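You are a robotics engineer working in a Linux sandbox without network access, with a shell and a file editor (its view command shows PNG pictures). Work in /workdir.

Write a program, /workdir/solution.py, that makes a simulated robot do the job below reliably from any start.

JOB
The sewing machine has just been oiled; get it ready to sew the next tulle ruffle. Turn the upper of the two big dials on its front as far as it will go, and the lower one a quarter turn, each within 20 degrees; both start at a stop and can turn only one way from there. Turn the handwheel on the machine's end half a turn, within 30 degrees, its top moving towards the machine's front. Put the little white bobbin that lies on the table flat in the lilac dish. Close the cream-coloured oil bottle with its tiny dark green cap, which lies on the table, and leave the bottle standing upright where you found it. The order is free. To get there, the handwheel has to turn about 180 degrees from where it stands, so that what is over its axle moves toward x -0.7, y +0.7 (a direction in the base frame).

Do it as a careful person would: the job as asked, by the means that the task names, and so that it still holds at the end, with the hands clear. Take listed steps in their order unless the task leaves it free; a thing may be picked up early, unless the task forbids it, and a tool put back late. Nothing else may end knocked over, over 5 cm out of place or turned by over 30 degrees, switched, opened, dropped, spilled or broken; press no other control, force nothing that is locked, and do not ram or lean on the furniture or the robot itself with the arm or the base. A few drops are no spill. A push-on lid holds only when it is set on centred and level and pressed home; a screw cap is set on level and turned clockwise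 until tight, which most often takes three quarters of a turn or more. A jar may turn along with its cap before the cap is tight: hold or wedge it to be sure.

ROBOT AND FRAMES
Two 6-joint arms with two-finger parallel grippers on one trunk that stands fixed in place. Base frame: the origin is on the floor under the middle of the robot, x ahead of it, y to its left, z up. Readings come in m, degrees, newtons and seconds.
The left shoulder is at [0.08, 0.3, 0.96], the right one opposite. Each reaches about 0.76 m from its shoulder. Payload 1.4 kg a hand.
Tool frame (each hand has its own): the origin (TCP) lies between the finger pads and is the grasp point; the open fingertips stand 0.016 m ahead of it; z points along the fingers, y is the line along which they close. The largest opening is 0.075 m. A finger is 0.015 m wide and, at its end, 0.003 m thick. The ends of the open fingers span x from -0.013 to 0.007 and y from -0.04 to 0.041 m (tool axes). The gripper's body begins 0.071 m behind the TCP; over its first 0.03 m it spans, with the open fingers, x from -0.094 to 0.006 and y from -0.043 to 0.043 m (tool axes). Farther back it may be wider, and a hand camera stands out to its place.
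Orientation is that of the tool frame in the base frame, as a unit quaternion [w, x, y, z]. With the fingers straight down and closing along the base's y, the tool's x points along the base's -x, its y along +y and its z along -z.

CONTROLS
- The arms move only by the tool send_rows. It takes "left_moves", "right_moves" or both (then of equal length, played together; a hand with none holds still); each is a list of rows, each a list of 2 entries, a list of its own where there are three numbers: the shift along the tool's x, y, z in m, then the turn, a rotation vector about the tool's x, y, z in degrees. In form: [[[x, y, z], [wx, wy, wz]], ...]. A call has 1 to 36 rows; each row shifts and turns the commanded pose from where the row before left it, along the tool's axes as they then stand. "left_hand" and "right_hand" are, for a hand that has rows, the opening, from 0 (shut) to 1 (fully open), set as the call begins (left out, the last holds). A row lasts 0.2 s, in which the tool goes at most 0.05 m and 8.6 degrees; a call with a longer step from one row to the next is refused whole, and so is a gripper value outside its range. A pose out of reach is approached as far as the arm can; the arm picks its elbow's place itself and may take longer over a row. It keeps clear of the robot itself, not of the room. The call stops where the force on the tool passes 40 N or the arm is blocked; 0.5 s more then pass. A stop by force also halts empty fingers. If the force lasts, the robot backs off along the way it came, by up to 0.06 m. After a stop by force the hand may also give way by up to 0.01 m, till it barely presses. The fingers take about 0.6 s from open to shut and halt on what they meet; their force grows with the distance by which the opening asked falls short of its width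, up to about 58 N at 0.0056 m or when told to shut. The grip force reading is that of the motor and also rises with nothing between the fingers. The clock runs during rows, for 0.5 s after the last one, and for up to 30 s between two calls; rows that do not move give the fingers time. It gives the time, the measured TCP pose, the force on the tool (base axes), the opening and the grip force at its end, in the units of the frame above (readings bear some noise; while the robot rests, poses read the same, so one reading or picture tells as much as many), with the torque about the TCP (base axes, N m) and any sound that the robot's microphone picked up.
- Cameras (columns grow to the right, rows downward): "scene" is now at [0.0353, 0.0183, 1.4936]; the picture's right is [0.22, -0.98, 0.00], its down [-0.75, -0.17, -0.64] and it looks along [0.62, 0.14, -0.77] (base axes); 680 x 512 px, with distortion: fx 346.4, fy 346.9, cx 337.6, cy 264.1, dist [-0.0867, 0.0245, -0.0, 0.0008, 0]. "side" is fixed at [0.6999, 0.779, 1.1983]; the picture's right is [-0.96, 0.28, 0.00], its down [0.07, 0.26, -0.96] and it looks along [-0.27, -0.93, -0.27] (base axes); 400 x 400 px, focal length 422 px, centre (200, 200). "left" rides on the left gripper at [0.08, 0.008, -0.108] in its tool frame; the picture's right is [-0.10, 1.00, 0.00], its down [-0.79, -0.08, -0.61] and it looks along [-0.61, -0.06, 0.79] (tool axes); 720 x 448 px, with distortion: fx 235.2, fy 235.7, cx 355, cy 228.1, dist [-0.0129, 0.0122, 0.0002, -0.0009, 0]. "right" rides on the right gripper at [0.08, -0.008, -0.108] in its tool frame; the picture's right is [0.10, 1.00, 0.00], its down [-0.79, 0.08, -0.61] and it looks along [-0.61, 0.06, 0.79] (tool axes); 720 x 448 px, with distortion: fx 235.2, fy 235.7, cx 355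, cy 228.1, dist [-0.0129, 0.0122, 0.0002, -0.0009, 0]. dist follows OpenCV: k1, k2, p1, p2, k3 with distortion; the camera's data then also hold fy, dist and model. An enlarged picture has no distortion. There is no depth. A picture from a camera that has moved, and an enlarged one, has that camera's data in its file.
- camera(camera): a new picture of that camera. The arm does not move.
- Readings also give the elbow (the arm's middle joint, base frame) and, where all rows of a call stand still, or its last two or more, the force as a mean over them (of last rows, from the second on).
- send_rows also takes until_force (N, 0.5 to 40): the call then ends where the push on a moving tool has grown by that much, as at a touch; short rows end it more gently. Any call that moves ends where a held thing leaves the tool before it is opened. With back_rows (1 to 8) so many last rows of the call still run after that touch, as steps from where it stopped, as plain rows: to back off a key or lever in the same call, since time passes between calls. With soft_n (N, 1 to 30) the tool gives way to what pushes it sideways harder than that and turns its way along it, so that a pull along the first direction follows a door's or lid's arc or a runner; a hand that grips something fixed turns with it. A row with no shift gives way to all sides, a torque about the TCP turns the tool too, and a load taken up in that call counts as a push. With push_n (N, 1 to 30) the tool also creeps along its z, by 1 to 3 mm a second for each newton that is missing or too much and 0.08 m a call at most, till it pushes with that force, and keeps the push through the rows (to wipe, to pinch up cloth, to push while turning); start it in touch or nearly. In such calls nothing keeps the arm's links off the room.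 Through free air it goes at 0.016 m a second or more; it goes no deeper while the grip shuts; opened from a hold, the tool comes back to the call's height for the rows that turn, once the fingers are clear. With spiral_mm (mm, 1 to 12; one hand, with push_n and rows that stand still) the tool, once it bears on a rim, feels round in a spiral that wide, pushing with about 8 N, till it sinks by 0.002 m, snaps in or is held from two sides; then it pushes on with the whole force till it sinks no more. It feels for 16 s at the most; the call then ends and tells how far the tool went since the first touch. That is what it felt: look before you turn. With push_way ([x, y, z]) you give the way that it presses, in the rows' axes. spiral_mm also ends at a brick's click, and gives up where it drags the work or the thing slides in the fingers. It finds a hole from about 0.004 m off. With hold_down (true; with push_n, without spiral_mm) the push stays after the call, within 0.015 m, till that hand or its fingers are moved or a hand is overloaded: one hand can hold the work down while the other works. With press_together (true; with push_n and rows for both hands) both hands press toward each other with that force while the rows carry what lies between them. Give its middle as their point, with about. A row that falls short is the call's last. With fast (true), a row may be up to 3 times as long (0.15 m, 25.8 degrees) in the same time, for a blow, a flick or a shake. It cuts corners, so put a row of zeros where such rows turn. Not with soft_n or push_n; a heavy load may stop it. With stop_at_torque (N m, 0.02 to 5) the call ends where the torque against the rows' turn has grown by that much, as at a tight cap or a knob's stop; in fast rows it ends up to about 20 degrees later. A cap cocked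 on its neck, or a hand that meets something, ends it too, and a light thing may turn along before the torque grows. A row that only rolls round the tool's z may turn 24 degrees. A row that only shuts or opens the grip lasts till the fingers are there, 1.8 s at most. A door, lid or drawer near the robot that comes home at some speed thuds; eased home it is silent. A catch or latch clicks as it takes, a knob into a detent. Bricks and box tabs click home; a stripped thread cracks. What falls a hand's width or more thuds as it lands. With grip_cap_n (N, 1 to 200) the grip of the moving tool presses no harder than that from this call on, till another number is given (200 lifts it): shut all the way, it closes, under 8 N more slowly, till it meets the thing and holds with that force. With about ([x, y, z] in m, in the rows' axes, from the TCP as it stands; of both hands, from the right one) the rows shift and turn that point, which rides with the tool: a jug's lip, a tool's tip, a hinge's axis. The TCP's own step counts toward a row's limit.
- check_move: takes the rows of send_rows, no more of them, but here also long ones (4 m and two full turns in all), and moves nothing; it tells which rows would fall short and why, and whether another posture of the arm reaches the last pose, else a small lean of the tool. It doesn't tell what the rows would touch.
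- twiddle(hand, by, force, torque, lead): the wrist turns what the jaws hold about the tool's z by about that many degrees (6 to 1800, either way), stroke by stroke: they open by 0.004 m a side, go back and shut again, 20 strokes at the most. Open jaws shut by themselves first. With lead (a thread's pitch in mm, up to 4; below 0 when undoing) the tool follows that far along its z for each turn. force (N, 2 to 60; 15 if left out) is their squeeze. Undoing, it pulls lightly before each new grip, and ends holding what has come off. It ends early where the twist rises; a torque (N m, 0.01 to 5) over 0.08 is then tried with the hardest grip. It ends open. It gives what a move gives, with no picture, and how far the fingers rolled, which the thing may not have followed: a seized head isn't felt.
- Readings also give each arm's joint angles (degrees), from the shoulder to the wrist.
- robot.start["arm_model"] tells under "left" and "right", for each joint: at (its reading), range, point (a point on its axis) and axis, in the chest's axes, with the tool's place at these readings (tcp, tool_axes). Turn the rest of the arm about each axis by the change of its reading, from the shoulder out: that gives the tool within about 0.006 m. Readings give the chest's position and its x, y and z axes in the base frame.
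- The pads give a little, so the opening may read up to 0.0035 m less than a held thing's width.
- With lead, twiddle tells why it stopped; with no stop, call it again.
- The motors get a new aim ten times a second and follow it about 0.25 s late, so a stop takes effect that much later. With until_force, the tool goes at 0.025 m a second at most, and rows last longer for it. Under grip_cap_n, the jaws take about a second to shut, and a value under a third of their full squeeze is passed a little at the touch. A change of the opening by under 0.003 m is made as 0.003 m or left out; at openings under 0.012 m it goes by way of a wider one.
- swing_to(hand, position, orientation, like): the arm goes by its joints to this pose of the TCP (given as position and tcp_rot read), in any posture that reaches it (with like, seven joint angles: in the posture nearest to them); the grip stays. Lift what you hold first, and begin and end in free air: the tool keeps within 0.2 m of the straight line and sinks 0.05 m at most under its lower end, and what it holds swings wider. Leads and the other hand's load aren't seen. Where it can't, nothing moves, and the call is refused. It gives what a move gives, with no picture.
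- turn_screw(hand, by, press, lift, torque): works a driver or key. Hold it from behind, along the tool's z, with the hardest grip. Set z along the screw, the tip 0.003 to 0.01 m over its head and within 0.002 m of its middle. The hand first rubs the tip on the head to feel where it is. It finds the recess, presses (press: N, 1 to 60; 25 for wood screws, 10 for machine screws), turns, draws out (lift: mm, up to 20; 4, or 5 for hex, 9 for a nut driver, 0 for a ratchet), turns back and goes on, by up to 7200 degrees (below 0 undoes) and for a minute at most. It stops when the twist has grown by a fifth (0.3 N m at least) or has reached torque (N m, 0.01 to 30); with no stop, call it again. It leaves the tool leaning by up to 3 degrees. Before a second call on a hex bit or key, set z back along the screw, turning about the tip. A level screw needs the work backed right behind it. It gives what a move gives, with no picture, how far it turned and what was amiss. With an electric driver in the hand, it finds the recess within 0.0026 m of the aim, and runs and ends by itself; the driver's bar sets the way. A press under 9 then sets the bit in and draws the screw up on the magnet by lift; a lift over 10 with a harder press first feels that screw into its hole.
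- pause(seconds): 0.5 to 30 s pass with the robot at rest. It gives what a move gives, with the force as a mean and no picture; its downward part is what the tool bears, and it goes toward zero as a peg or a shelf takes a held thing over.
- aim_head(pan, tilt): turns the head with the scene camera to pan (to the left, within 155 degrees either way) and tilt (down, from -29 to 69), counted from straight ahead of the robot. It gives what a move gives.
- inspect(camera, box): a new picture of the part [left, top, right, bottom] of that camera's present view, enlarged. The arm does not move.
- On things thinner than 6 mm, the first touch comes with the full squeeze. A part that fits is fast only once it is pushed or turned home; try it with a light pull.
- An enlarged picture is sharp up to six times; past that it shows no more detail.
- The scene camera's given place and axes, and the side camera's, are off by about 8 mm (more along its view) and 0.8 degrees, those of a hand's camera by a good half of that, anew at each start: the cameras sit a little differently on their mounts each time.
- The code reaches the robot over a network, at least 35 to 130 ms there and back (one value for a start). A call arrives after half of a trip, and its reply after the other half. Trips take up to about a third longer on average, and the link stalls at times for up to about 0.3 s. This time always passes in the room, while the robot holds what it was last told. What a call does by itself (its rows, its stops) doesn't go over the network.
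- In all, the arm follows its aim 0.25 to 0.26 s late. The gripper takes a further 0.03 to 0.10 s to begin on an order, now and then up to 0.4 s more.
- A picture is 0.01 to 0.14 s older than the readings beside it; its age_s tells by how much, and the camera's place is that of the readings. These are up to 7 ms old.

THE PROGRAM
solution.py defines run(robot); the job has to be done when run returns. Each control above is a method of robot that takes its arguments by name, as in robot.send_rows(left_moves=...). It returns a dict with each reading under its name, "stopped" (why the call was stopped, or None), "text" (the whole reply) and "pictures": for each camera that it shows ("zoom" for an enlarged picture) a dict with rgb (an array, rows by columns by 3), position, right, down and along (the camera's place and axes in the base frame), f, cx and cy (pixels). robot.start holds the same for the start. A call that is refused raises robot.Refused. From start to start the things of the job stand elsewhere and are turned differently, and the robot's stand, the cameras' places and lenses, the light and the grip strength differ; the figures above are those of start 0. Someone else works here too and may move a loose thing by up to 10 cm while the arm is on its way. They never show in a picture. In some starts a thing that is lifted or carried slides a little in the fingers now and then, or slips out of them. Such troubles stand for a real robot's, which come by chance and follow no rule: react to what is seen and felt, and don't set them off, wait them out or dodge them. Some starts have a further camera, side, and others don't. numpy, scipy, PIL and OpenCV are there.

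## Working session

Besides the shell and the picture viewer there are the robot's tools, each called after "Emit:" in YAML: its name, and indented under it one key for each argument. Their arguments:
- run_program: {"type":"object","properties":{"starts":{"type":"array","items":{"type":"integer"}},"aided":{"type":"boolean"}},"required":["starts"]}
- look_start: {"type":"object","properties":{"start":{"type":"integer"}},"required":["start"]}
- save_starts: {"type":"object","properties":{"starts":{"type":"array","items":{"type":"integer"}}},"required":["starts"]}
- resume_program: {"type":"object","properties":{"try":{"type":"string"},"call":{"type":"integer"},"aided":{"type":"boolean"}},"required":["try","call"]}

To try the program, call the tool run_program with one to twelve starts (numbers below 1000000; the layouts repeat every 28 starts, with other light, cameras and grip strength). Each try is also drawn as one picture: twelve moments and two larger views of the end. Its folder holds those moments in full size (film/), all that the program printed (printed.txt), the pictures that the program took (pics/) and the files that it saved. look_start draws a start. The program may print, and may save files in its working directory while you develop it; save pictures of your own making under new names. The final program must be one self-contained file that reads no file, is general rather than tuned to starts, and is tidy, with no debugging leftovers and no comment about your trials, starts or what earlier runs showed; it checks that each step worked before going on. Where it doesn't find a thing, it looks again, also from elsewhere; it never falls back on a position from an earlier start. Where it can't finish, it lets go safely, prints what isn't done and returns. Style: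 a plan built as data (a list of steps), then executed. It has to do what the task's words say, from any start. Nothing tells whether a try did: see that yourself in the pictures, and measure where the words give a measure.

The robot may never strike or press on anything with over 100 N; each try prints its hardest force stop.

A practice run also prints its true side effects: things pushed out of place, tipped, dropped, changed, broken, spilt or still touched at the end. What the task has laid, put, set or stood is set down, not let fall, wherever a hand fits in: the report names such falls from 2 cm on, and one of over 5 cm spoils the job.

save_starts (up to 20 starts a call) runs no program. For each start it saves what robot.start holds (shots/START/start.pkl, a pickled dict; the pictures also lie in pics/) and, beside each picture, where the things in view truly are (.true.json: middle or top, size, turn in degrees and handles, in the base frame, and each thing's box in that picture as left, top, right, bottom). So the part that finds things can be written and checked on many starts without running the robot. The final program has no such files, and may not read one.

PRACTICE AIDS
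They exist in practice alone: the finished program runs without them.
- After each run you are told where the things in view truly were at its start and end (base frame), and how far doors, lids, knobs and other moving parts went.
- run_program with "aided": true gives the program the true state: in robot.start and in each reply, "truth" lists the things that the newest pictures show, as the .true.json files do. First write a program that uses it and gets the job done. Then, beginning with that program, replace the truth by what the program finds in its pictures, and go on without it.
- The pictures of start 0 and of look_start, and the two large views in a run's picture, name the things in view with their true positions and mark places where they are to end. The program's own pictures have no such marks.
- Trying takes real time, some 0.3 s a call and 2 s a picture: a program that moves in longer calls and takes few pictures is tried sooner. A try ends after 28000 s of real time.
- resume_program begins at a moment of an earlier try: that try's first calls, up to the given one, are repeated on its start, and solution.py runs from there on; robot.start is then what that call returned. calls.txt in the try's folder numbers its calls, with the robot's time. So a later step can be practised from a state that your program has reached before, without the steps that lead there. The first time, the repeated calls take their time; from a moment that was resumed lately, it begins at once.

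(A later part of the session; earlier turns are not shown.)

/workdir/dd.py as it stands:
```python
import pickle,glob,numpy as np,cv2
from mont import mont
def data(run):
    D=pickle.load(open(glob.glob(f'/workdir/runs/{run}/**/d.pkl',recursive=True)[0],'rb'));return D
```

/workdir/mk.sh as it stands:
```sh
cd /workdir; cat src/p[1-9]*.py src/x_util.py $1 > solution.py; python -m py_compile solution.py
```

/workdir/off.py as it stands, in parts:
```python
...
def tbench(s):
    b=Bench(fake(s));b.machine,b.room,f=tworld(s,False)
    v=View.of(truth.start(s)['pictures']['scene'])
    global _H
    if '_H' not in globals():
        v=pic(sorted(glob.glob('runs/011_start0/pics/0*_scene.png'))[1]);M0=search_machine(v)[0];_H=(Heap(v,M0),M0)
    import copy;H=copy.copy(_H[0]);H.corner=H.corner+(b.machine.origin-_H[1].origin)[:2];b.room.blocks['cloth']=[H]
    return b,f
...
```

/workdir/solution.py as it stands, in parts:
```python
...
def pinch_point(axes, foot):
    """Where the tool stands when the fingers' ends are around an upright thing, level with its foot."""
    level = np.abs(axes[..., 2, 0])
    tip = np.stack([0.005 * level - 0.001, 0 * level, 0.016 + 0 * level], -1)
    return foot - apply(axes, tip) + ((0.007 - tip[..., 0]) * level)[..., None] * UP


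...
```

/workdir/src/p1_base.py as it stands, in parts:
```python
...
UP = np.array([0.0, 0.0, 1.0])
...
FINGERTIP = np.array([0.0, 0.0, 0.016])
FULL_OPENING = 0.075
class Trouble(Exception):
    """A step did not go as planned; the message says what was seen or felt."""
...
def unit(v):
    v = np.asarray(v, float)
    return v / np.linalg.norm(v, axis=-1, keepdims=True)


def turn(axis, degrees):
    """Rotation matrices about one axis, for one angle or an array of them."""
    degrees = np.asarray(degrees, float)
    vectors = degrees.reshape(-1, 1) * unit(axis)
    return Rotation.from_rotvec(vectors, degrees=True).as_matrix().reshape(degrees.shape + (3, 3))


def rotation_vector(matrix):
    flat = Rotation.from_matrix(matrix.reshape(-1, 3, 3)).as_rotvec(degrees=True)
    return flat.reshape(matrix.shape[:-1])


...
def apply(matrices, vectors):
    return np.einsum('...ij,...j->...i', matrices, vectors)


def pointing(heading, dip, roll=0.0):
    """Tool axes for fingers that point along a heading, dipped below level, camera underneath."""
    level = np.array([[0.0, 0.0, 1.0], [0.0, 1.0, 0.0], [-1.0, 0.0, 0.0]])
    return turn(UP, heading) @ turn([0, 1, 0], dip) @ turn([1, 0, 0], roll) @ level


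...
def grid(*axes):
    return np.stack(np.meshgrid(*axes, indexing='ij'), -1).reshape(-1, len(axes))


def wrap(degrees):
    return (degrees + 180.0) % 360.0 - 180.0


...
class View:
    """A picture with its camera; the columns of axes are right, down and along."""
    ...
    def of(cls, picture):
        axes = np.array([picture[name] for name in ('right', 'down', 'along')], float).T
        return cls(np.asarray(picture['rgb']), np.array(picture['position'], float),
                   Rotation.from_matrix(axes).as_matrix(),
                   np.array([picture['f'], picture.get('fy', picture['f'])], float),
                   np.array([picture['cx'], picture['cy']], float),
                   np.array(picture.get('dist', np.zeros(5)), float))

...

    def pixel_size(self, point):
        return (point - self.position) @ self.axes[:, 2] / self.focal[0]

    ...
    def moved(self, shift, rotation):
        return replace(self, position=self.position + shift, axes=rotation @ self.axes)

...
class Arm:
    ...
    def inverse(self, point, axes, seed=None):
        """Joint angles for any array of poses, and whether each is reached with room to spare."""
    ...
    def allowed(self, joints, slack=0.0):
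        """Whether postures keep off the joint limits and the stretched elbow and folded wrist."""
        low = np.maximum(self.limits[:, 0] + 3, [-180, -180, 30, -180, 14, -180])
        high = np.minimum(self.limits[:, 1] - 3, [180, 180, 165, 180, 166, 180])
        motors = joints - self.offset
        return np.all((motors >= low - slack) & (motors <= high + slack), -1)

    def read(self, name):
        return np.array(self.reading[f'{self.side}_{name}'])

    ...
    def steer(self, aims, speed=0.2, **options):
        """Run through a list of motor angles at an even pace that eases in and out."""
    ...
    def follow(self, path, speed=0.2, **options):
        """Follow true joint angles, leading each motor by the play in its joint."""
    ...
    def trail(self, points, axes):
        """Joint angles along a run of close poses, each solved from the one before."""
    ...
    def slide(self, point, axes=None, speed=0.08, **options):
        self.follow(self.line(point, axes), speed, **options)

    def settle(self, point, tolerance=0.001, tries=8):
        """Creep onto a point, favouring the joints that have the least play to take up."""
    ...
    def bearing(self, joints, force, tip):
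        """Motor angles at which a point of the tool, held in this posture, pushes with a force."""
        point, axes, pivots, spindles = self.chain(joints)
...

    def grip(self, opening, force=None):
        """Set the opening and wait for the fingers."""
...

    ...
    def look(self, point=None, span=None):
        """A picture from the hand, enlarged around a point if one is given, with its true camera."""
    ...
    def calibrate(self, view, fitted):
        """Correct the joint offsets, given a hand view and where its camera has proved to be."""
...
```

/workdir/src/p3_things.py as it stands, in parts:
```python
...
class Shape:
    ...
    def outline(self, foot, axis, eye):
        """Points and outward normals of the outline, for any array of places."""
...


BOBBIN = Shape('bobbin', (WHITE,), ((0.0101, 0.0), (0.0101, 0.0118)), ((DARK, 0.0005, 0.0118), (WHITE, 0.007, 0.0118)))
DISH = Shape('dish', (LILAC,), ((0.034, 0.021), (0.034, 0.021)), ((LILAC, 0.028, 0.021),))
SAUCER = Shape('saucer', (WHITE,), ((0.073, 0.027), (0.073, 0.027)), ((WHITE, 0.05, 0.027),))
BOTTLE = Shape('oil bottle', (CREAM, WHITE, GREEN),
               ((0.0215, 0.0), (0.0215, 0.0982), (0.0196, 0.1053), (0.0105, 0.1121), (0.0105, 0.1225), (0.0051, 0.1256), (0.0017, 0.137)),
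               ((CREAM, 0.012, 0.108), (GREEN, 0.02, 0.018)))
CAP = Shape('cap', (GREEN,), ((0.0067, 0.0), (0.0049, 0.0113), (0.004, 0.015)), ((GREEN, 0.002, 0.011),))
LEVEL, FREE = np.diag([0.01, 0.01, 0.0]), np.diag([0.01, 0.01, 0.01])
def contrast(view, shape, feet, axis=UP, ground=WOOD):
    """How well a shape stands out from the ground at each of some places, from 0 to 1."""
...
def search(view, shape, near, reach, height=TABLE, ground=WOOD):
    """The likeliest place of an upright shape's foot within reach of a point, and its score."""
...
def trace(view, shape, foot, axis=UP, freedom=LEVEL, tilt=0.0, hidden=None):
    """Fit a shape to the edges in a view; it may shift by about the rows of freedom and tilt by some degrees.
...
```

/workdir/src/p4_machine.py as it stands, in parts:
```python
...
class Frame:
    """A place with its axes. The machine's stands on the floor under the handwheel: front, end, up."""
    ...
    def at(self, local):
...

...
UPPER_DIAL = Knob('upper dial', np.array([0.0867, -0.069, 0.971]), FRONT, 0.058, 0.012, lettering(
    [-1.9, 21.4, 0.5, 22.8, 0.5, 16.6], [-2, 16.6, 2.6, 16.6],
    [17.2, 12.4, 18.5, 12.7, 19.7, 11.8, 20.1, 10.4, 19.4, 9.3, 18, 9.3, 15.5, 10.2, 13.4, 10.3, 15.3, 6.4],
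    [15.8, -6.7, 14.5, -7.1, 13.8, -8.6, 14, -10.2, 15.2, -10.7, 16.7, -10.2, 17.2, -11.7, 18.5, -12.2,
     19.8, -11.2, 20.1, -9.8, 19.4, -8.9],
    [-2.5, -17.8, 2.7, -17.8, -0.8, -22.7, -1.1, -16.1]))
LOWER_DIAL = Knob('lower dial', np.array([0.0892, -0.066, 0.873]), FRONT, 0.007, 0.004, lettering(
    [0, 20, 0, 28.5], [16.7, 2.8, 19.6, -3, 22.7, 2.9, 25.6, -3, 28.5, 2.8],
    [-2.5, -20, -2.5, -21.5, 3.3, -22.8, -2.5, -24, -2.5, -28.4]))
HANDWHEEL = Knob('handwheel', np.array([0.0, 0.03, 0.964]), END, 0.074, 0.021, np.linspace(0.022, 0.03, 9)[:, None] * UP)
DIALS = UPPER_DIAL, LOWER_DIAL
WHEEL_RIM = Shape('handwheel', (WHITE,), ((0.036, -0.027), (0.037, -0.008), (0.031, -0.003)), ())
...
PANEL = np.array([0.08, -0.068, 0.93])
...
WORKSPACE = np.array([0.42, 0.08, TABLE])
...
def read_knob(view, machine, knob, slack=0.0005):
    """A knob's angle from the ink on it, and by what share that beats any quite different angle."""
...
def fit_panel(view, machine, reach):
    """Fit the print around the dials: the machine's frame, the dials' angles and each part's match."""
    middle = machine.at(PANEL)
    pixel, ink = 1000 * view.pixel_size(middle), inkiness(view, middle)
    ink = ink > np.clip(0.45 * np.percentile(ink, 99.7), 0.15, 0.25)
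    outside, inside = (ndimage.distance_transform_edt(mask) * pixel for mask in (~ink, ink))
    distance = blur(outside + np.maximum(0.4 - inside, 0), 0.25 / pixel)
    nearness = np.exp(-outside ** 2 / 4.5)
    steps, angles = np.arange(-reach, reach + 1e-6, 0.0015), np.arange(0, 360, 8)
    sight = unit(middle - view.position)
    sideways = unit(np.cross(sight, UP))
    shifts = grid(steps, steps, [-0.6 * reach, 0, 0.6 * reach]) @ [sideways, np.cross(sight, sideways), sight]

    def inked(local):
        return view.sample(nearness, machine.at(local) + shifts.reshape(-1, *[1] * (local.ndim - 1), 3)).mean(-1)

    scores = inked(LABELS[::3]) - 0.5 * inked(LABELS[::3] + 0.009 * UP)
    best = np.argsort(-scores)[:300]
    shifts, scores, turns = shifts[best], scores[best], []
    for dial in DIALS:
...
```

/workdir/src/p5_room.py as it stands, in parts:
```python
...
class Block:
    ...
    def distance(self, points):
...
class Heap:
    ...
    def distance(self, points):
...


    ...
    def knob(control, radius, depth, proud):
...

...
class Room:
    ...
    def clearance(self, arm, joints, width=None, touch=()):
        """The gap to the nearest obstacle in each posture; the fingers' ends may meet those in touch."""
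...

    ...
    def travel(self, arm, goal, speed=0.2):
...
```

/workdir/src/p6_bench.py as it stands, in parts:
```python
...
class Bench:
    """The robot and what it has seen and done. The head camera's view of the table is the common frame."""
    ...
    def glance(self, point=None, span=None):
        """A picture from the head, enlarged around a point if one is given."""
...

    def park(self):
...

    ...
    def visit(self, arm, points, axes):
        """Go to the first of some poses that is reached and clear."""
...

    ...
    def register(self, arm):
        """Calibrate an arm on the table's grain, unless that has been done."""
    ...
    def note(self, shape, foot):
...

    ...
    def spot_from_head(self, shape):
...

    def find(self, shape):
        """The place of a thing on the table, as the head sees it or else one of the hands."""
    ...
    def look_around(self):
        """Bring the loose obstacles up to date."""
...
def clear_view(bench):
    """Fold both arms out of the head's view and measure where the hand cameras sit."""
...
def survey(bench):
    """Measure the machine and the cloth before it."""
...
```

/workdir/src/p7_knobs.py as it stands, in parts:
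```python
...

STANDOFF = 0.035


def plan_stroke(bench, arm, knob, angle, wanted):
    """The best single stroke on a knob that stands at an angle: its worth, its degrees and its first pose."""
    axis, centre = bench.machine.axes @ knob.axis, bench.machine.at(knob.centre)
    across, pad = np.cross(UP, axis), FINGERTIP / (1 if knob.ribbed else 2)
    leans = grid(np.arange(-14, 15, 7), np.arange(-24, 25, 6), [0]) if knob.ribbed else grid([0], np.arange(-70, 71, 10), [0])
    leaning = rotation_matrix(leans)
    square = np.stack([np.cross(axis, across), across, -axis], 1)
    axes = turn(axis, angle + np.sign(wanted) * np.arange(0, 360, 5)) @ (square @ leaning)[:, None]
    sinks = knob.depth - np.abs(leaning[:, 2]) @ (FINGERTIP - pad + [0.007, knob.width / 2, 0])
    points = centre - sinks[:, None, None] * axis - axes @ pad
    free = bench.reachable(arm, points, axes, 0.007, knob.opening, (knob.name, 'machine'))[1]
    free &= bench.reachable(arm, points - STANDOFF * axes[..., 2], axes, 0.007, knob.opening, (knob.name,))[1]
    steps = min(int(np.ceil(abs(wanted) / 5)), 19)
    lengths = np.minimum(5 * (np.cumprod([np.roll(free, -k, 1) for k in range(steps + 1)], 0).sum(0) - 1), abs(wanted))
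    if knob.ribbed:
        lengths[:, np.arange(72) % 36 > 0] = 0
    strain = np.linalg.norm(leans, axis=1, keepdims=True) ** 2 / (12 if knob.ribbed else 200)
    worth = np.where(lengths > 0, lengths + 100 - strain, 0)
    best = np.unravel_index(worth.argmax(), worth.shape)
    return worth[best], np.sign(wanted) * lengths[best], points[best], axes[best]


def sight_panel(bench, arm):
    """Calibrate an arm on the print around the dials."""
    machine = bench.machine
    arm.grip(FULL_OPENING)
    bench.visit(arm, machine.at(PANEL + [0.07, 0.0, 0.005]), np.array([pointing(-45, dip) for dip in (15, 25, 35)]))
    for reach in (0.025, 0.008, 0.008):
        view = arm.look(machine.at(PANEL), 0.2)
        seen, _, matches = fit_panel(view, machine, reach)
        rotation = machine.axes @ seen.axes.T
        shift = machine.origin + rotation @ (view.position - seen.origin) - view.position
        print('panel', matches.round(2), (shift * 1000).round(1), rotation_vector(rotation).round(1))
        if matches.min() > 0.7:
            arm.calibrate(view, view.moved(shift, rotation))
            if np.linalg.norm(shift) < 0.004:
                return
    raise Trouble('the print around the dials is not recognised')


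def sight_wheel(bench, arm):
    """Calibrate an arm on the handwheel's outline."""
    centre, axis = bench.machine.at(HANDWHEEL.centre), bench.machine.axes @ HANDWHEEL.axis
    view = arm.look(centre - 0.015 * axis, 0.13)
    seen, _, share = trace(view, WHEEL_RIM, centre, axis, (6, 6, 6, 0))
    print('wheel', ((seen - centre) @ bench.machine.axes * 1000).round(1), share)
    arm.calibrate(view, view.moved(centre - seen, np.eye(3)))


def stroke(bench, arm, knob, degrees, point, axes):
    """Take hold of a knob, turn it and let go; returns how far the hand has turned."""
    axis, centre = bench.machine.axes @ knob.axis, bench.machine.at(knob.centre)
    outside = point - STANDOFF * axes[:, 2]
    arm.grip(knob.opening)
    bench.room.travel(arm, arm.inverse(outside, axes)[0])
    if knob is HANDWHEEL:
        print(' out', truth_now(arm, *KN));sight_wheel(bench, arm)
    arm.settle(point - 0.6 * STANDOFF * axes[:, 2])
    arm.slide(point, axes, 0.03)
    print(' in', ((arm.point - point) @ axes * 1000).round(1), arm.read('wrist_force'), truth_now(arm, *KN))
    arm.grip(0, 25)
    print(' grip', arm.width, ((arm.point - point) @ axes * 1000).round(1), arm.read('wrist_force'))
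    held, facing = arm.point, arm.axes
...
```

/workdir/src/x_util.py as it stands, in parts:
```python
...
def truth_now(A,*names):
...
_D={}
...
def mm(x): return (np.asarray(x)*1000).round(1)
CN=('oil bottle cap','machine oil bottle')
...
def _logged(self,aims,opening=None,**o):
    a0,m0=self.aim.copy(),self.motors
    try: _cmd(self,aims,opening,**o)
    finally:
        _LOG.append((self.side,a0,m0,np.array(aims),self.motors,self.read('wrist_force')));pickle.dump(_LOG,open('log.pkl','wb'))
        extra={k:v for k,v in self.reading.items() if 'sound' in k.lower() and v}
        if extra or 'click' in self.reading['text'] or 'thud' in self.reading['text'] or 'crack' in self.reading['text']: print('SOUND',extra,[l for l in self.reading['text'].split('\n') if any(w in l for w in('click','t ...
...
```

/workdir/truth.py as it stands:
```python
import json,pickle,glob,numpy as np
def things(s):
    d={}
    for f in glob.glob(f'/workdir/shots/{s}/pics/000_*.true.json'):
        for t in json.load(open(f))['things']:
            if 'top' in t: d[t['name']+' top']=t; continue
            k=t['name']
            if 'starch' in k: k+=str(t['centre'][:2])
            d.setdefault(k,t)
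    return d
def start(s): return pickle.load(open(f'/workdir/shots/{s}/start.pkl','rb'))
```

```bash
cd /workdir && python - <<'E'
exec(open('/dev/stdin').read()) if 0 else None
def sub(path,*pairs):
    s=open(path).read()
    for a,b in pairs:
        assert s.count(a)==1,(path,a,s.count(a))
        s=s.replace(a,b)
    open(path,'w').write(s)
sub('src/p1_base.py',
("    def pixel_size(self, point):",'''    def towards(self, point):
        """Two directions across the line of sight to a point, and the one along it."""
        sight = unit(point - self.position)
        sideways = unit(np.cross(sight, UP))
        return np.array([sideways, np.cross(sight, sideways), sight])

    def pixel_size(self, point):'''))
sub('src/p4_machine.py',
("""    sight = unit(middle - view.position)
    sideways = unit(np.cross(sight, UP))
""",""),("@ [sideways, np.cross(sight, sideways), sight]","@ view.towards(middle)"))
s=open('src/p7_knobs.py').read()
s=s[:s.index("def sight_panel")].replace("STANDOFF = 0.035\n","STANDOFF = 0.035\nSCALE_END = 180\n").replace("/ 5)), 19)","/ 5)), 20)")+'''def sight_panel(bench, arm):
    """Calibrate an arm on the print around the dials."""
    machine = bench.machine
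    bench.visit(arm, machine.at(PANEL + [0.07, 0.0, 0.005]), np.array([pointing(-45, dip) for dip in (15, 25, 35)]))
    for reach in (0.025, 0.008, 0.008):
        view = arm.look(machine.at(PANEL), 0.2)
        seen, _, matches = fit_panel(view, machine, reach)
        rotation = machine.axes @ seen.axes.T
        shift = machine.origin + rotation @ (view.position - seen.origin) - view.position
        log('panel', matches.round(2), mm(shift), rotation_vector(rotation).round(1))
        if matches.min() > 0.7:
            arm.calibrate(view, view.moved(shift, rotation))
            if np.linalg.norm(shift) < 0.004:
                return
    raise Trouble('the print around the dials is not recognised')


def sight_wheel(bench, arm):
    """Calibrate an arm on the handwheel's outline."""
    centre, axis = bench.machine.at(HANDWHEEL.centre), bench.machine.axes @ HANDWHEEL.axis
    view = arm.look(centre - 0.015 * axis, 0.13)
    seen = centre
    for _ in range(2):
        seen, _, share = trace(view, WHEEL_RIM, seen, axis, FREE)
    log('wheel', mm((seen - centre) @ bench.machine.axes), share, keep_view('wheel', view, arm, seen=seen, axis=axis))
    if share < 0.35 or np.linalg.norm(seen - centre) > 0.03:
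        raise Trouble('the outline of the handwheel is not recognised')
    arm.calibrate(view, view.moved(centre - seen, np.eye(3)))


def face_knob(bench, knob, degrees):
    """Bring the hand that is better placed for a turn before a knob, and calibrate it there."""
    plans = {arm: plan_stroke(bench, arm, knob, bench.angles.get(knob, 0.0), degrees) for arm in bench.arms}
    arm = max(plans, key=lambda arm: plans[arm][0])
    arm.grip(FULL_OPENING)
    bench.register(arm)
    if knob in DIALS:
        sight_panel(bench, arm)
    else:
        _, _, point, axes = plans[arm]
        bench.visit(arm, point - np.array([[0.07], [0.09], [0.05]]) * axes[:, 2] + 0.025 * bench.machine.axes[:, 0], axes)
        sight_wheel(bench, arm)
    return arm


def read_angle(machine, knob, look):
    """A knob's angle in a new picture, or None if the ink on it is not recognised."""
    if knob is HANDWHEEL:
        view = look(machine.at(knob.centre), 0.1)
        angle, margin = read_knob(view, machine, knob, 0.0015)
        log('read', knob.name, angle, margin, keep_view('read', view))
        return angle if margin > 0.3 else None
    _, angles, matches = fit_panel(look(machine.at(PANEL), 0.22), machine, 0.005)
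    log('read', angles, matches)
    return angles[DIALS.index(knob)] if min(matches[0], matches[1 + DIALS.index(knob)]) > 0.6 else None


def measure_knob(bench, knob):
    """How far a knob has been turned, as the head sees it or else a hand."""
    angle = read_angle(bench.machine, knob, bench.glance)
    if angle is None:
        angle = read_angle(bench.machine, knob, face_knob(bench, knob, 30).look)
        bench.park()
    if angle is None:
        raise Trouble(f'the {knob.name} cannot be read')
    expected = bench.angles.get(knob, 0.0)
    bench.angles[knob] = expected + wrap(angle - expected)
    return bench.angles[knob] - bench.first_angles.setdefault(knob, bench.angles[knob])


def stroke(bench, arm, knob, degrees, point, axes):
    """Take hold of a knob, turn it and let go; returns whether the turn went through."""
    axis, centre = bench.machine.axes @ knob.axis, bench.machine.at(knob.centre)
    arm.grip(knob.opening)
    bench.room.travel(arm, arm.inverse(point - STANDOFF * axes[:, 2], axes)[0])
    if knob is HANDWHEEL:
        sight_wheel(bench, arm)
    arm.settle(point - 0.6 * STANDOFF * axes[:, 2])
    try:
        arm.slide(point, axes, 0.03)
        log(' in', mm((arm.point - point) @ axes), arm.read('wrist_force'))
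        arm.grip(0, 25)
        log(' grip', arm.width, mm((arm.point - point) @ axes), arm.read('wrist_force'))
        if abs(arm.width - knob.width) > 0.004:
            raise Trouble(f'the fingers have missed the {knob.name}')
        held, facing = arm.point, arm.axes
        centre = centre + facing[:, 1] * ((held - centre) @ facing[:, 1])
        turns = turn(axis, np.linspace(0, degrees, int(abs(degrees) / 5) + 2)[1:])
        path = arm.trail(centre + turns @ (held - centre), turns @ facing)
        bench.angles[knob] += degrees
        with suppress(Stopped):
            arm.follow(path, 0.1, **({'stop_at_torque': 0.4} if knob in DIALS else {}))
            return True
        return False
    finally:
        log(' turned', degrees, rotation_vector(arm.axes @ axes.T) @ axis, arm.width, arm.read('wrist_torque') @ axis)
        arm.grip(knob.opening)
        arm.slide(arm.point - STANDOFF * arm.axes[:, 2])


def turn_knob(bench, knob, degrees, tolerance=6):
    """Turn a knob, stroke by stroke, till it stands at some degrees from where it was found."""
    goal = bench.first_angles[knob] + degrees
    arm = face_knob(bench, knob, goal - bench.angles[knob])
    while abs(goal - bench.angles[knob]) > tolerance / 2:
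        worth, *plan = plan_stroke(bench, arm, knob, bench.angles[knob], goal - bench.angles[knob])
        log(knob.name, arm.side, worth, plan[0])
        if not worth:
            raise Trouble(f'no hand can take the {knob.name}')
        if not stroke(bench, arm, knob, *plan):
            return


def is_turned(bench, knob, degrees, tolerance):
    return abs(measure_knob(bench, knob) - degrees) <= tolerance


def turn_to_stop(bench, dial):
    """Turn a dial a little past the end of its scale, or past where it stands, so that it meets its stop."""
    turn_knob(bench, dial, max(SCALE_END, bench.angles[dial] - bench.first_angles[dial]) + 14)


def is_at_stop(bench, dial):
    """Whether a dial shows the end of its scale and has stayed behind the hand that would turn it farther."""
    asked = bench.angles.get(dial, 0.0)
    turned = measure_knob(bench, dial)
    if turned < SCALE_END - 8:
        bench.stopped.discard(dial)
    elif asked - bench.angles[dial] > 7:
        bench.stopped.add(dial)
    return dial in bench.stopped
'''
open('src/p7_knobs.py','w').write(s)
E
cat > src/p8_things.py <<'E'


# ---------------------------------------------------------------- carrying small things

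HOVER = 0.07
SEATS = {DISH: 0.004, BOTTLE: 0.1255}
DIPS = {BOBBIN: (90, 80, 70, 55), CAP: (45, 50, 55, 60, 70, 80, 35)}


@dataclass
class Pinch:
    """A way to take or leave a thing: the tool's axes, the step back from it, and how good that is."""
    arm: Arm
    dip: float
    axes: np.ndarray
    back: np.ndarray
    worth: float


def pinch_point(axes, foot):
    """Where the tool stands when the fingers' ends are around an upright thing, level with its foot."""
    level = np.abs(axes[..., 2, 0])
    tip = FINGERTIP + (0.005 * level - 0.001)[..., None] * [1, 0, 0]
    return foot - apply(axes, tip) + ((0.007 - tip[..., 0]) * level)[..., None] * UP


def opening_for(shape):
    return 2 * shape.radius + 0.014


def plan_pinch(bench, arm, dip, shape, foot, ground, hover=HOVER, slants=(0.0,)):
    """The roomiest heading for pinching a thing that stands on some ground, in full view of the hand camera."""
    axes = turn(UP, np.arange(-120, 121, 5)) @ pointing(0, dip)
    backs = hover * unit([(1 - slant) * UP - slant * axes[:, :, 2] for slant in slants])
    points = pinch_point(axes, foot + 0.002 * UP) + np.linspace(0, 1, 4)[:, None, None, None] * backs
    joints, reached = arm.inverse(points, axes)
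    touch = (shape.name, ground)
    gaps = bench.room.clearance(arm, joints, opening_for(shape), touch).min(0)
    sights = np.linspace(foot + 0.002 * UP, points + axes @ arm.mount.position, 12)
    usable = reached.all(0) & (bench.room.distance(sights, touch).min((0, 1)) > 0.004)
    strain = np.sum((joints[0, ..., 3:] - [0, 90, 0]) ** 2, -1) / 5e6 + 0.002 * ~arm.allowed(joints, -6).all(0)
    worth = np.where(usable, np.minimum(gaps, 0.025) - strain - 0.003 * np.array(slants)[:, None], -1)
    best = np.unravel_index(worth.argmax(), worth.shape)
    return Pinch(arm, dip, axes[best[1]], backs[best], worth[best])


def plan_carry(bench, shape, holder):
    """The best pinch for picking a thing up, among those that can also set it into its holder."""
    seat, plans = bench.places[holder] + SEATS[holder] * UP, []
    for dip in DIPS[shape]:
        for arm in bench.arms:
            take = plan_pinch(bench, arm, dip, shape, bench.places[shape], 'table', slants=(0.0, 0.5, 1.0))
            leave = plan_pinch(bench, arm, dip, shape, seat, holder.name, 0.05)
            plans.append(replace(take, worth=min(take.worth, leave.worth) + 0.05 * (take.worth + leave.worth)))
        best = max(plans, key=lambda plan: plan.worth)
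        if best.worth > 0.018:
            break
    if best.worth < 0.001:
        raise Trouble(f'no hand has room to take the {shape.name}')
    return best


def hover_at(bench, pinch, point):
    joints, _ = pinch.arm.inverse(point + pinch.back, pinch.axes)
    bench.room.travel(pinch.arm, joints)


def fit_nearby(view, shape, foot, reach, axis=UP, depth=0.01, tilt=0.0, hidden=None):
    """Find a thing within reach of where it is expected in a view: its foot and how well it fits."""
    ways = view.towards(foot + shape.middle * axis)
    steps = np.arange(-reach, reach, 0.12 * shape.radius)
    feet = foot + grid(steps, steps) @ ways[:2]
    scores = contrast(view, shape, feet, axis)
    foot = feet[scores.argmax()]
    for _ in range(2):
        foot, _, share = trace(view, shape, foot, axis, ways * [[0.01], [0.01], [depth]], tilt, hidden)
    log('  fit', shape.name, foot, scores.max(), share, keep_view(shape.name, view, foot=foot, axis=axis))
    return foot, share * (scores.max() > 0.08)


def sight(arm, shape, foot, reach, hidden=None):
    """Where a standing thing is, as measured by a hand camera."""
    top = shape.profile[-1][1]
    view = arm.look(foot + max(top - 0.03, top / 2) * UP, 2 * reach + 3.5 * shape.radius)
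    seen, share = fit_nearby(view, shape, foot, reach, hidden=hidden)
    if share < 0.5 or np.linalg.norm(seen - foot) > 1.5 * reach:
        raise Trouble(f'the {shape.name} is not where it was')
    return seen


def close_in(pinch, shape, foot, rise):
    """Bring the open fingers around a thing, some way above its foot, measuring it on the way; returns its foot."""
    arm, axes = pinch.arm, pinch.axes
    foot = sight(arm, shape, foot, 0.025)
    above = shape.profile[-1][1] * UP
    arm.slide(pinch_point(axes, foot) + above + 0.15 * pinch.back, axes, 0.05)
    foot = sight(arm, shape, foot, 0.012)
    arm.settle(pinch_point(axes, foot) + above, 0.0015)
    arm.slide(pinch_point(axes, foot) + rise * UP, axes, 0.02)
    log(' low', mm(arm.point - pinch_point(axes, foot) - rise * UP))
    log(' settled', mm(arm.settle(pinch_point(axes, foot) + rise * UP, 0.0015)), arm.read('wrist_force'))
    return sight(arm, shape, foot, 0.008)


class Load:
    """A thing in the fingers, with its foot and its axis in the tool's axes."""

    def __init__(self, arm, shape, foot):
        self.arm, self.shape = arm, shape
        self.foot, self.axis = ((foot - arm.point) @ arm.axes) * [1, 0, 1], UP @ arm.axes

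    @property
    def held(self):
        return 1.1 * self.shape.radius < self.arm.width < 2.2 * self.shape.radius

    def check(self):
        if not self.held:
            raise Trouble(f'the {self.shape.name} is not in the fingers')

    def remeasure(self):
        """Look whether the thing has slid in the fingers."""
        self.check()
        point, axes = self.arm.point, self.arm.axes
        foot, axis = point + axes @ self.foot, axes @ self.axis
        view = self.arm.look(foot + self.shape.middle * axis, 0.05)
        seen, share = fit_nearby(view, self.shape, foot, 0.008, axis, 0.0003)
        log(' held', mm(self.foot), mm((seen - point) @ axes), self.arm.width)
        if share > 0.4:
            self.foot = (seen - point) @ axes

    def tool_point(self, foot, axes):
        return foot - axes @ self.foot

    def release(self, back):
        self.arm.grip(opening_for(self.shape) - 0.004)
        self.arm.slide(self.arm.point + back, speed=0.05)


def approach(bench, load, dip, holder):
    """Carry a load to above its holder, following that if it has been moved; returns the pinch and the holder's foot."""
    for _ in range(3):
        seat = bench.places[holder] + SEATS[holder] * UP
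        pinch = plan_pinch(bench, load.arm, dip, load.shape, seat, holder.name, 0.05)
        if pinch.worth < 0:
            break
        hover_at(bench, pinch, load.tool_point(seat, pinch.axes))
        load.check()
        with suppress(Trouble):
            return pinch, sight(load.arm, holder, bench.places[holder], 0.025)
        if not bench.spot_from_head(holder):
            break
    raise Trouble(f'the {holder.name} is out of sight or out of reach')


def set_into(bench, load, dip, holder):
    """Lower a load onto its seat in a holder and let go."""
    arm, height = load.arm, SEATS[holder] * UP
    pinch, foot = approach(bench, load, dip, holder)
    for _ in range(3):
        arm.slide(load.tool_point(foot + height + 0.022 * UP, pinch.axes), pinch.axes, 0.04)
        load.remeasure()
        foot = sight(arm, holder, foot, 0.012)
        log(' over', mm(arm.settle(load.tool_point(foot + height + 0.016 * UP, pinch.axes))), truth_now(arm, *CN))
        arm.slide(load.tool_point(foot + height, pinch.axes), pinch.axes, 0.015)
        arm.grip(0)
        load.remeasure()
        foot = sight(arm, holder, foot, 0.012, lambda points: points[:, 2] > foot[2] + 0.12)
        miss = arm.point - load.tool_point(foot + height, arm.axes)
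        log(' down', mm(miss), arm.read('wrist_force'), truth_now(arm, *CN))
        if np.linalg.norm(miss[:2]) < 0.006 and miss[2] < 0.005:
            return load.release(pinch.back)
    raise Trouble(f'the {load.shape.name} does not go down onto the {holder.name}')


def carry(bench, shape, holder):
    """Pick a thing up from the table and set it into a holder, or else put it back."""
    bench.find(holder)
    bench.find(shape)
    pinch = plan_carry(bench, shape, holder)
    arm = pinch.arm
    log('carry', shape.name, arm.side, pinch.dip, pinch.worth, pinch.axes[:, 0], pinch.back)
    bench.register(arm)
    arm.grip(opening_for(shape))
    hover_at(bench, pinch, pinch_point(pinch.axes, bench.places[shape]))
    foot = close_in(pinch, shape, bench.places[shape], 0.002)
    arm.grip(0, 12)
    load = Load(arm, shape, foot)
    del bench.room.blocks[shape.name]
    try:
        arm.slide(arm.point + pinch.back)
        load.check()
        set_into(bench, load, pinch.dip, holder)
    finally:
        if load.held:
            hover_at(bench, pinch, load.tool_point(foot, pinch.axes))
            arm.slide(load.tool_point(foot, pinch.axes), pinch.axes, 0.03)
            load.release(pinch.back)


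def is_seated(bench, shape, holder):
    """Whether the head sees a thing sitting upright on its seat in a holder."""
    seat = bench.find(holder) + SEATS[holder] * UP
    view = bench.glance(seat + shape.middle * UP, 0.09)
    foot, score = search(view, shape, seat, 0.018 if holder is DISH else 0.005, seat[2], holder.colours[0])
    log('seated', shape.name, foot, score, keep_view('seated', view, seat=seat))
    return score > 0.3 and trace(view, shape, foot)[2] > 0.6


def press_cap(bench):
    """Take the cap from above, press it home, and see that it lifts the bottle with it."""
    seat = bench.places[BOTTLE] + SEATS[BOTTLE] * UP
    pinches = [plan_pinch(bench, arm, dip, CAP, seat + 0.004 * UP, BOTTLE.name, 0.028)
               for arm in bench.arms for dip in (90, 85, 80, 75, 70)]
    pinch = max(pinches, key=lambda pinch: min(pinch.worth, 0.012) + pinch.dip / 2000 + pinch.worth / 10)
    if pinch.worth < 0.002:
        raise Trouble('no hand can get above the bottle')
    arm = pinch.arm
    log('press', arm.side, pinch.dip, pinch.worth, pinch.axes[:, 0])
    bench.register(arm)
    arm.grip(opening_for(CAP))
    hover_at(bench, pinch, pinch_point(pinch.axes, seat + 0.004 * UP))
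    foot = close_in(pinch, CAP, seat, 0.006)
    arm.grip(0, 30)
    load, rest = Load(arm, CAP, foot), arm.point
    try:
        load.check()
        for force in (8, 16, 24, 30, 15, 0):
            joints = arm.trail([np.r_[rest[:2], arm.point[2]]], [pinch.axes])[0]
            arm.steer([arm.bearing(joints, -force * UP, FINGERTIP)], 0.03)
            log(' push', force, mm(arm.point - rest), arm.read('wrist_force'), arm.width)
        rest, heights = arm.point, []
        for lift in (0.0, 0.007):
            arm.slide(rest + lift * UP, pinch.axes, 0.02)
            bottle = sight(arm, BOTTLE, foot - SEATS[BOTTLE] * UP + lift / 2 * UP, 0.012, lambda points: points[:, 2] > foot[2] - 0.004)
            heights.append([arm.point[2], bottle[2]])
            log(' lift', mm(arm.point - rest), bottle, truth_now(arm, *CN))
        hand, bottle = np.diff(heights, axis=0)[0]
        bench.cap_holds = bottle > 0.5 * hand > 0.002
        arm.slide(rest, pinch.axes, 0.015)
    finally:
        load.release(0.7 * pinch.back)


def close_bottle(bench):
    if not is_seated(bench, CAP, BOTTLE):
        carry(bench, CAP, BOTTLE)
        bench.park()
    press_cap(bench)


def is_closed(bench):
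    return bench.cap_holds and is_seated(bench, CAP, BOTTLE)
E
cat > src/p9_plan.py <<'E'


# ---------------------------------------------------------------- the plan

@dataclass(frozen=True)
class Step:
    what: str
    act: object
    is_done: object
    arguments: tuple = ()


PLAN = [
    Step('turn the upper dial as far as it will go', turn_to_stop, is_at_stop, (UPPER_DIAL,)),
    Step('turn the lower dial a quarter turn', turn_knob, is_turned, (LOWER_DIAL, 90, 8)),
    Step('turn the handwheel half a turn', turn_knob, is_turned, (HANDWHEEL, 180, 14)),
    Step('lay the bobbin in the dish', carry, is_seated, (BOBBIN, DISH)),
    Step('close the oil bottle', close_bottle, is_closed),
]


def work_at(bench, step, attempts):
    """Act until a step is seen to be done; returns whether it is."""
    for attempt in range(attempts + 1):
        try:
            bench.park()
            if step.is_done(bench, *step.arguments):
                return True
            if attempt < attempts:
                bench.look_around()
                step.act(bench, *step.arguments)
        except (Trouble, bench.robot.Refused) as trouble:
            print(f'{step.what}: {trouble}')
    return False


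def run(robot):
    bench = Bench(robot)
    left_to_do = PLAN
    try:
        clear_view(bench)
        survey(bench)
        for attempts in (4, 2):
            left_to_do = [step for step in PLAN if not work_at(bench, step, attempts)]
    except (Trouble, robot.Refused) as trouble:
        print(trouble)
    for step in left_to_do:
        print(f'Not done: {step.what}.')
E
cat >> src/x_util.py <<'E'
def keep_view(k,v,A=None,**kw):
    k='%02d_%s'%(len(_D),k.replace(' ','_'));_D[k]=dict(view={a:getattr(v,a) for a in View.__dataclass_fields__},**kw)
    pickle.dump({k:_D[k]},open(k+'.pkl','wb'));_D[k]=None;return k
E
cat > t36.py <<'E'
exec(open('off.py').read())
log=lambda *a:None
for s in range(0,40):
    v=View.of(truth.start(s)['pictures']['scene']);T=truth.things(s);o=[];t=time.time()
    for S,n in((DISH,'lilac dish'),(BOTTLE,'machine oil bottle'),(BOBBIN,[k for k in T if 'bobbin' in k and 'top' not in k][0]),(SAUCER,None)):
        f,sc=search(v,S,WORKSPACE,.5)
        c=np.array(T[n]['centre']) if n else Frame(np.array(T['handwheel']['pivot'])*[1,1,0],turn(UP,135)).at([.12,.078,0])
        o.append('-' if f is None else '%3d %.2f/%.2f'%(np.linalg.norm((f-c)[:2])*1e3,sc,contrast(v,S,f)))
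    print(s,' | '.join(o),round(time.time()-t,1))
E
python t36.py
```

```text
0   4 0.93/0.93 |  10 0.90/0.91 | 212 0.14/0.14 |  10 0.79/0.79 2.5
1   5 0.78/0.78 |  10 0.83/0.82 | 167 0.19/0.22 |   8 0.76/0.76 2.2
2  12 0.92/0.92 |   9 0.92/0.92 | 172 0.11/0.17 |   9 0.82/0.80 1.9
3  10 0.84/0.84 |  14 0.89/0.89 | 562 0.12/0.22 |  19 0.82/0.82 1.9
4  14 0.88/0.88 |  17 0.94/0.93 |  12 0.44/0.78 |  20 0.82/0.84 1.9
5   6 0.66/0.66 |   8 0.91/0.90 | 124 0.14/0.15 |  10 0.85/0.84 1.9
6  17 0.93/0.93 |  19 0.87/0.88 |  15 0.45/0.81 |  20 0.81/0.81 2.0
7  11 0.82/0.82 |  12 0.93/0.93 | 368 0.15/0.28 |  13 0.83/0.83 1.9
8   5 0.90/0.90 |   4 0.93/0.93 | 311 0.17/0.14 |   9 0.84/0.84 1.9
9   9 0.82/0.82 |  13 0.95/0.95 |  90 0.14/0.16 |  14 0.82/0.82 1.9
10   3 0.84/0.84 |   6 0.65/0.66 | 356 0.23/0.22 |   5 0.77/0.77 1.7
11   7 0.93/0.93 |   7 0.94/0.94 |  98 0.17/0.17 |   6 0.86/0.85 1.7
12   1 0.81/0.81 |   5 0.86/0.83 | 355 0.11/0.22 |   8 0.83/0.85 1.6
13  20 0.72/0.72 |  28 0.75/0.74 | 220 0.17/0.17 |  32 0.72/0.70 1.7
14  10 0.73/0.73 |  11 0.56/0.76 |  56 0.15/0.18 |  12 0.87/0.86 1.6
15   5 0.68/0.68 |   4 0.91/0.90 | 339 0.17/0.15 |   5 0.85/0.83 2.1
16   8 0.96/0.96 |   1 0.88/0.87 | 501 0.11/0.19 |   1 0.80/0.76 2.2
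17  11 0.94/0.94 |  10 0.77/0.77 | 287 0.16/0.15 |  11 0.84/0.83 2.3
18   3 0.71/0.71 |   7 0.90/0.90 | 193 0.16/0.17 |  12 0.88/0.87 2.1
19  10 0.94/0.94 |   9 0.93/0.93 | 147 0.14/0.14 |  11 0.82/0.81 2.2
20  10 0.94/0.94 |  11 0.93/0.93 | 141 0.11/0.12 |   9 0.81/0.84 2.1
21  15 0.87/0.87 |  11 0.81/0.79 |  12 0.39/0.38 |  19 0.85/0.84 2.8
22   4 0.92/0.92 |   3 0.91/0.91 |  44 0.13/0.14 |   4 0.82/0.83 2.5
23   3 0.89/0.89 |   8 0.91/0.92 | 136 0.14/0.14 |  10 0.83/0.83 2.3
24  12 0.85/0.85 |  15 0.89/0.89 | 441 0.11/0.19 |  19 0.77/0.77 2.0
25   7 0.92/0.92 |  11 0.96/0.94 | 110 0.17/0.17 |   6 0.86/0.82 2.3
26  14 0.67/0.67 |  13 0.89/0.86 | 235 0.16/0.14 |  14 0.86/0.86 2.0
27  12 0.74/0.74 |  15 0.91/0.91 | 264 0.18/0.16 |  10 0.83/0.85 2.1
28   7 0.92/0.92 |   5 0.88/0.87 | 199 0.08/0.16 |   6 0.82/0.81 2.2
29  11 0.79/0.79 |   9 0.82/0.80 | 467 0.17/0.14 |  12 0.73/0.73 2.3
30  13 0.88/0.88 |  13 0.90/0.90 | 439 0.13/0.18 |  17 0.86/0.86 2.2
31  14 0.89/0.88 |  15 0.92/0.92 | 345 0.16/0.14 |  17 0.85/0.85 2.4
32   6 0.92/0.92 |   8 0.93/0.93 | 379 0.12/0.17 |  12 0.80/0.76 2.4
33   5 0.71/0.71 |   5 0.91/0.91 | 133 0.17/0.17 |   0 0.87/0.85 2.1
34   4 0.87/0.87 |   8 0.86/0.86 | 415 0.18/0.15 |   5 0.85/0.85 2.4
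35  13 0.81/0.81 |  16 0.95/0.95 | 392 0.14/0.18 |  18 0.83/0.83 2.3
36   9 0.92/0.92 |   6 0.95/0.95 |  98 0.17/0.18 |   3 0.87/0.87 2.3
37   5 0.84/0.84 |   3 0.95/0.95 |   4 0.22/0.36 |   7 0.83/0.82 2.3
38   8 0.92/0.92 |  10 0.67/0.65 | 107 0.13/0.15 |  14 0.74/0.75 2.5
39   2 0.93/0.93 |   1 0.87/0.92 | 477 0.12/0.21 |   2 0.83/0.81 2.3
```

```bash
cd /workdir && cat > t37.py <<'E'
exec(open('off.py').read())
log=lambda *a:None
for s in range(0,28):
    b,f=tbench(s);T=truth.things(s);t=time.time();bn=[k for k in T if 'bobbin' in k and 'top' not in k][0]
    for S,n in((DISH,'lilac dish'),(BOTTLE,'machine oil bottle'),(BOBBIN,bn),(CAP,'oil bottle cap')): b.note(S,f(n))
    o=[]
    hd=lambda p:np.degrees(np.arctan2(-p.axes[0,1],p.axes[1,1]))
    for S,H in((BOBBIN,DISH),(CAP,BOTTLE)):
        try: p=plan_carry(b,S,H);o.append('%s %d h%d w%.0f'%(p.arm.side[0],p.dip,hd(p),p.worth*1e3))
        except Trouble as e: o.append('NONE')
    seat=b.places[BOTTLE]+.1255*UP
    ps=[plan_pinch(b,A,d,CAP,seat+.004*UP,BOTTLE.name,.028) for A in b.arms for d in(90,85,80,75,70)]
    p=max(ps,key=lambda p:min(p.worth,.012)+p.dip/2000+p.worth/10);o.append('%s %d h%d w%.0f'%(p.arm.side[0],p.dip,hd(p),p.worth*1e3))
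    print(s,' | '.join(o),round(time.time()-t,1))
E
python t37.py; sh mk.sh /dev/null
```

```text
0 r 55 h50 w10 | r 45 h-15 w7 | r 90 h-89 w22 4.0
1 l 70 h5 w9 | l 60 h-40 w9 | l 90 h9 w24 4.6
2 l 55 h-45 w10 | r 45 h-15 w7 | r 90 h100 w23 5.0
3 l 55 h-45 w10 | r 45 h-15 w7 | r 90 h-25 w23 4.6
4 l 55 h-29 w10 | r 45 h-9 w4 | r 90 h-75 w20 4.3
5 r 55 h50 w10 | l 55 h-35 w10 | r 90 h35 w24 4.1
6 l 55 h-35 w10 | r 45 h-15 w7 | r 90 h-89 w19 4.0
7 r 55 h70 w10 | l 55 h-35 w10 | l 90 h-109 w23 4.7
8 r 55 h35 w9 | l 55 h-35 w10 | l 90 h-45 w24 5.1
9 r 55 h70 w10 | l 55 h-35 w10 | l 90 h-40 w24 4.4
10 l 55 h-45 w10 | r 50 h-9 w6 | l 90 h65 w22 4.1
11 r 55 h70 w10 | l 55 h-35 w10 | r 90 h109 w17 4.1
12 r 55 h35 w10 | l 55 h-35 w10 | r 90 h45 w24 3.9
13 r 55 h59 w10 | l 60 h-35 w4 | r 75 h35 w24 4.4
14 l 70 h-70 w9 | l 55 h-35 w10 | l 90 h-85 w24 4.4
15 r 55 h55 w10 | l 55 h-35 w10 | l 90 h-40 w24 4.0
16 l 55 h-29 w10 | r 45 h-15 w7 | r 90 h-70 w22 3.9
17 r 55 h75 w10 | l 55 h-35 w10 | r 90 h40 w24 4.3
18 r 55 h55 w10 | l 55 h-35 w10 | r 90 h45 w24 4.4
19 l 55 h-115 w10 | r 45 h-15 w7 | r 90 h-40 w23 4.2
20 l 55 h-29 w10 | r 45 h-15 w7 | l 90 h59 w22 4.2
21 r 55 h80 w10 | l 55 h-35 w10 | l 90 h-40 w24 4.0
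22 r 55 h59 w10 | l 55 h-35 w10 | r 90 h105 w21 3.5
23 l 55 h-29 w10 | r 45 h-15 w7 | r 90 h-15 w23 3.8
24 l 55 h-45 w10 | r 45 h-15 w7 | r 90 h-55 w20 3.8
25 l 55 h-35 w10 | r 45 h-15 w7 | l 90 h50 w20 3.8
26 r 55 h70 w10 | l 55 h-35 w10 | r 90 h40 w24 3.9Traceback (most recent call last):
  File "/workdir/t37.py", line 5, in <module>
    for S,n in((DISH,'lilac dish'),(BOTTLE,'machine oil bottle'),(BOBBIN,bn),(CAP,'oil bottle cap')): b.note(S,f(n))
                                                                                                               ~^^^
  File "<string>", line 21, in <lambda>
KeyError: 'oil bottle cap'
```

```bash
cd /workdir && cat > ed.py <<'E'
def sub(path,*pairs):
    s=open('/workdir/src/'+path).read()
    for a,b in pairs:
        assert s.count(a)==1,(path,a,s.count(a))
        s=s.replace(a,b)
    open('/workdir/src/'+path,'w').write(s)
E
python - <<'E'
from ed import sub
sub('p8_things.py',("touch = (shape.name, ground)","touch = (shape.name, ground, 'table')"))
E
sed -i "s/range(0,28)/range(0,27)/" t37.py; python t37.py | cut -d'|' -f1 | tr '\n' ';'; sh mk.sh /dev/null
```

```text
0 l 90 h-19 w27 ;1 l 90 h5 w27 ;2 l 90 h29 w26 ;3 l 90 h-119 w18 ;4 l 90 h-29 w27 ;5 l 90 h-45 w27 ;6 l 90 h-85 w27 ;7 l 90 h-19 w27 ;8 l 90 h-109 w27 ;9 l 90 h-65 w27 ;10 l 90 h-80 w27 ;11 l 90 h-50 w27 ;12 l 90 h-15 w27 ;13 l 90 h-15 w27 ;14 l 90 h-55 w27 ;15 l 90 h29 w26 ;16 l 90 h89 w22 ;17 l 90 h-55 w27 ;18 l 90 h-25 w27 ;19 l 90 h-5 w27 ;20 l 90 h-19 w27 ;21 l 90 h-65 w27 ;22 l 90 h-55 w27 ;23 l 90 h-29 w27 ;24 l 90 h-80 w27 ;25 l 90 h9 w27 ;26 l 90 h-89 w27 ;
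```

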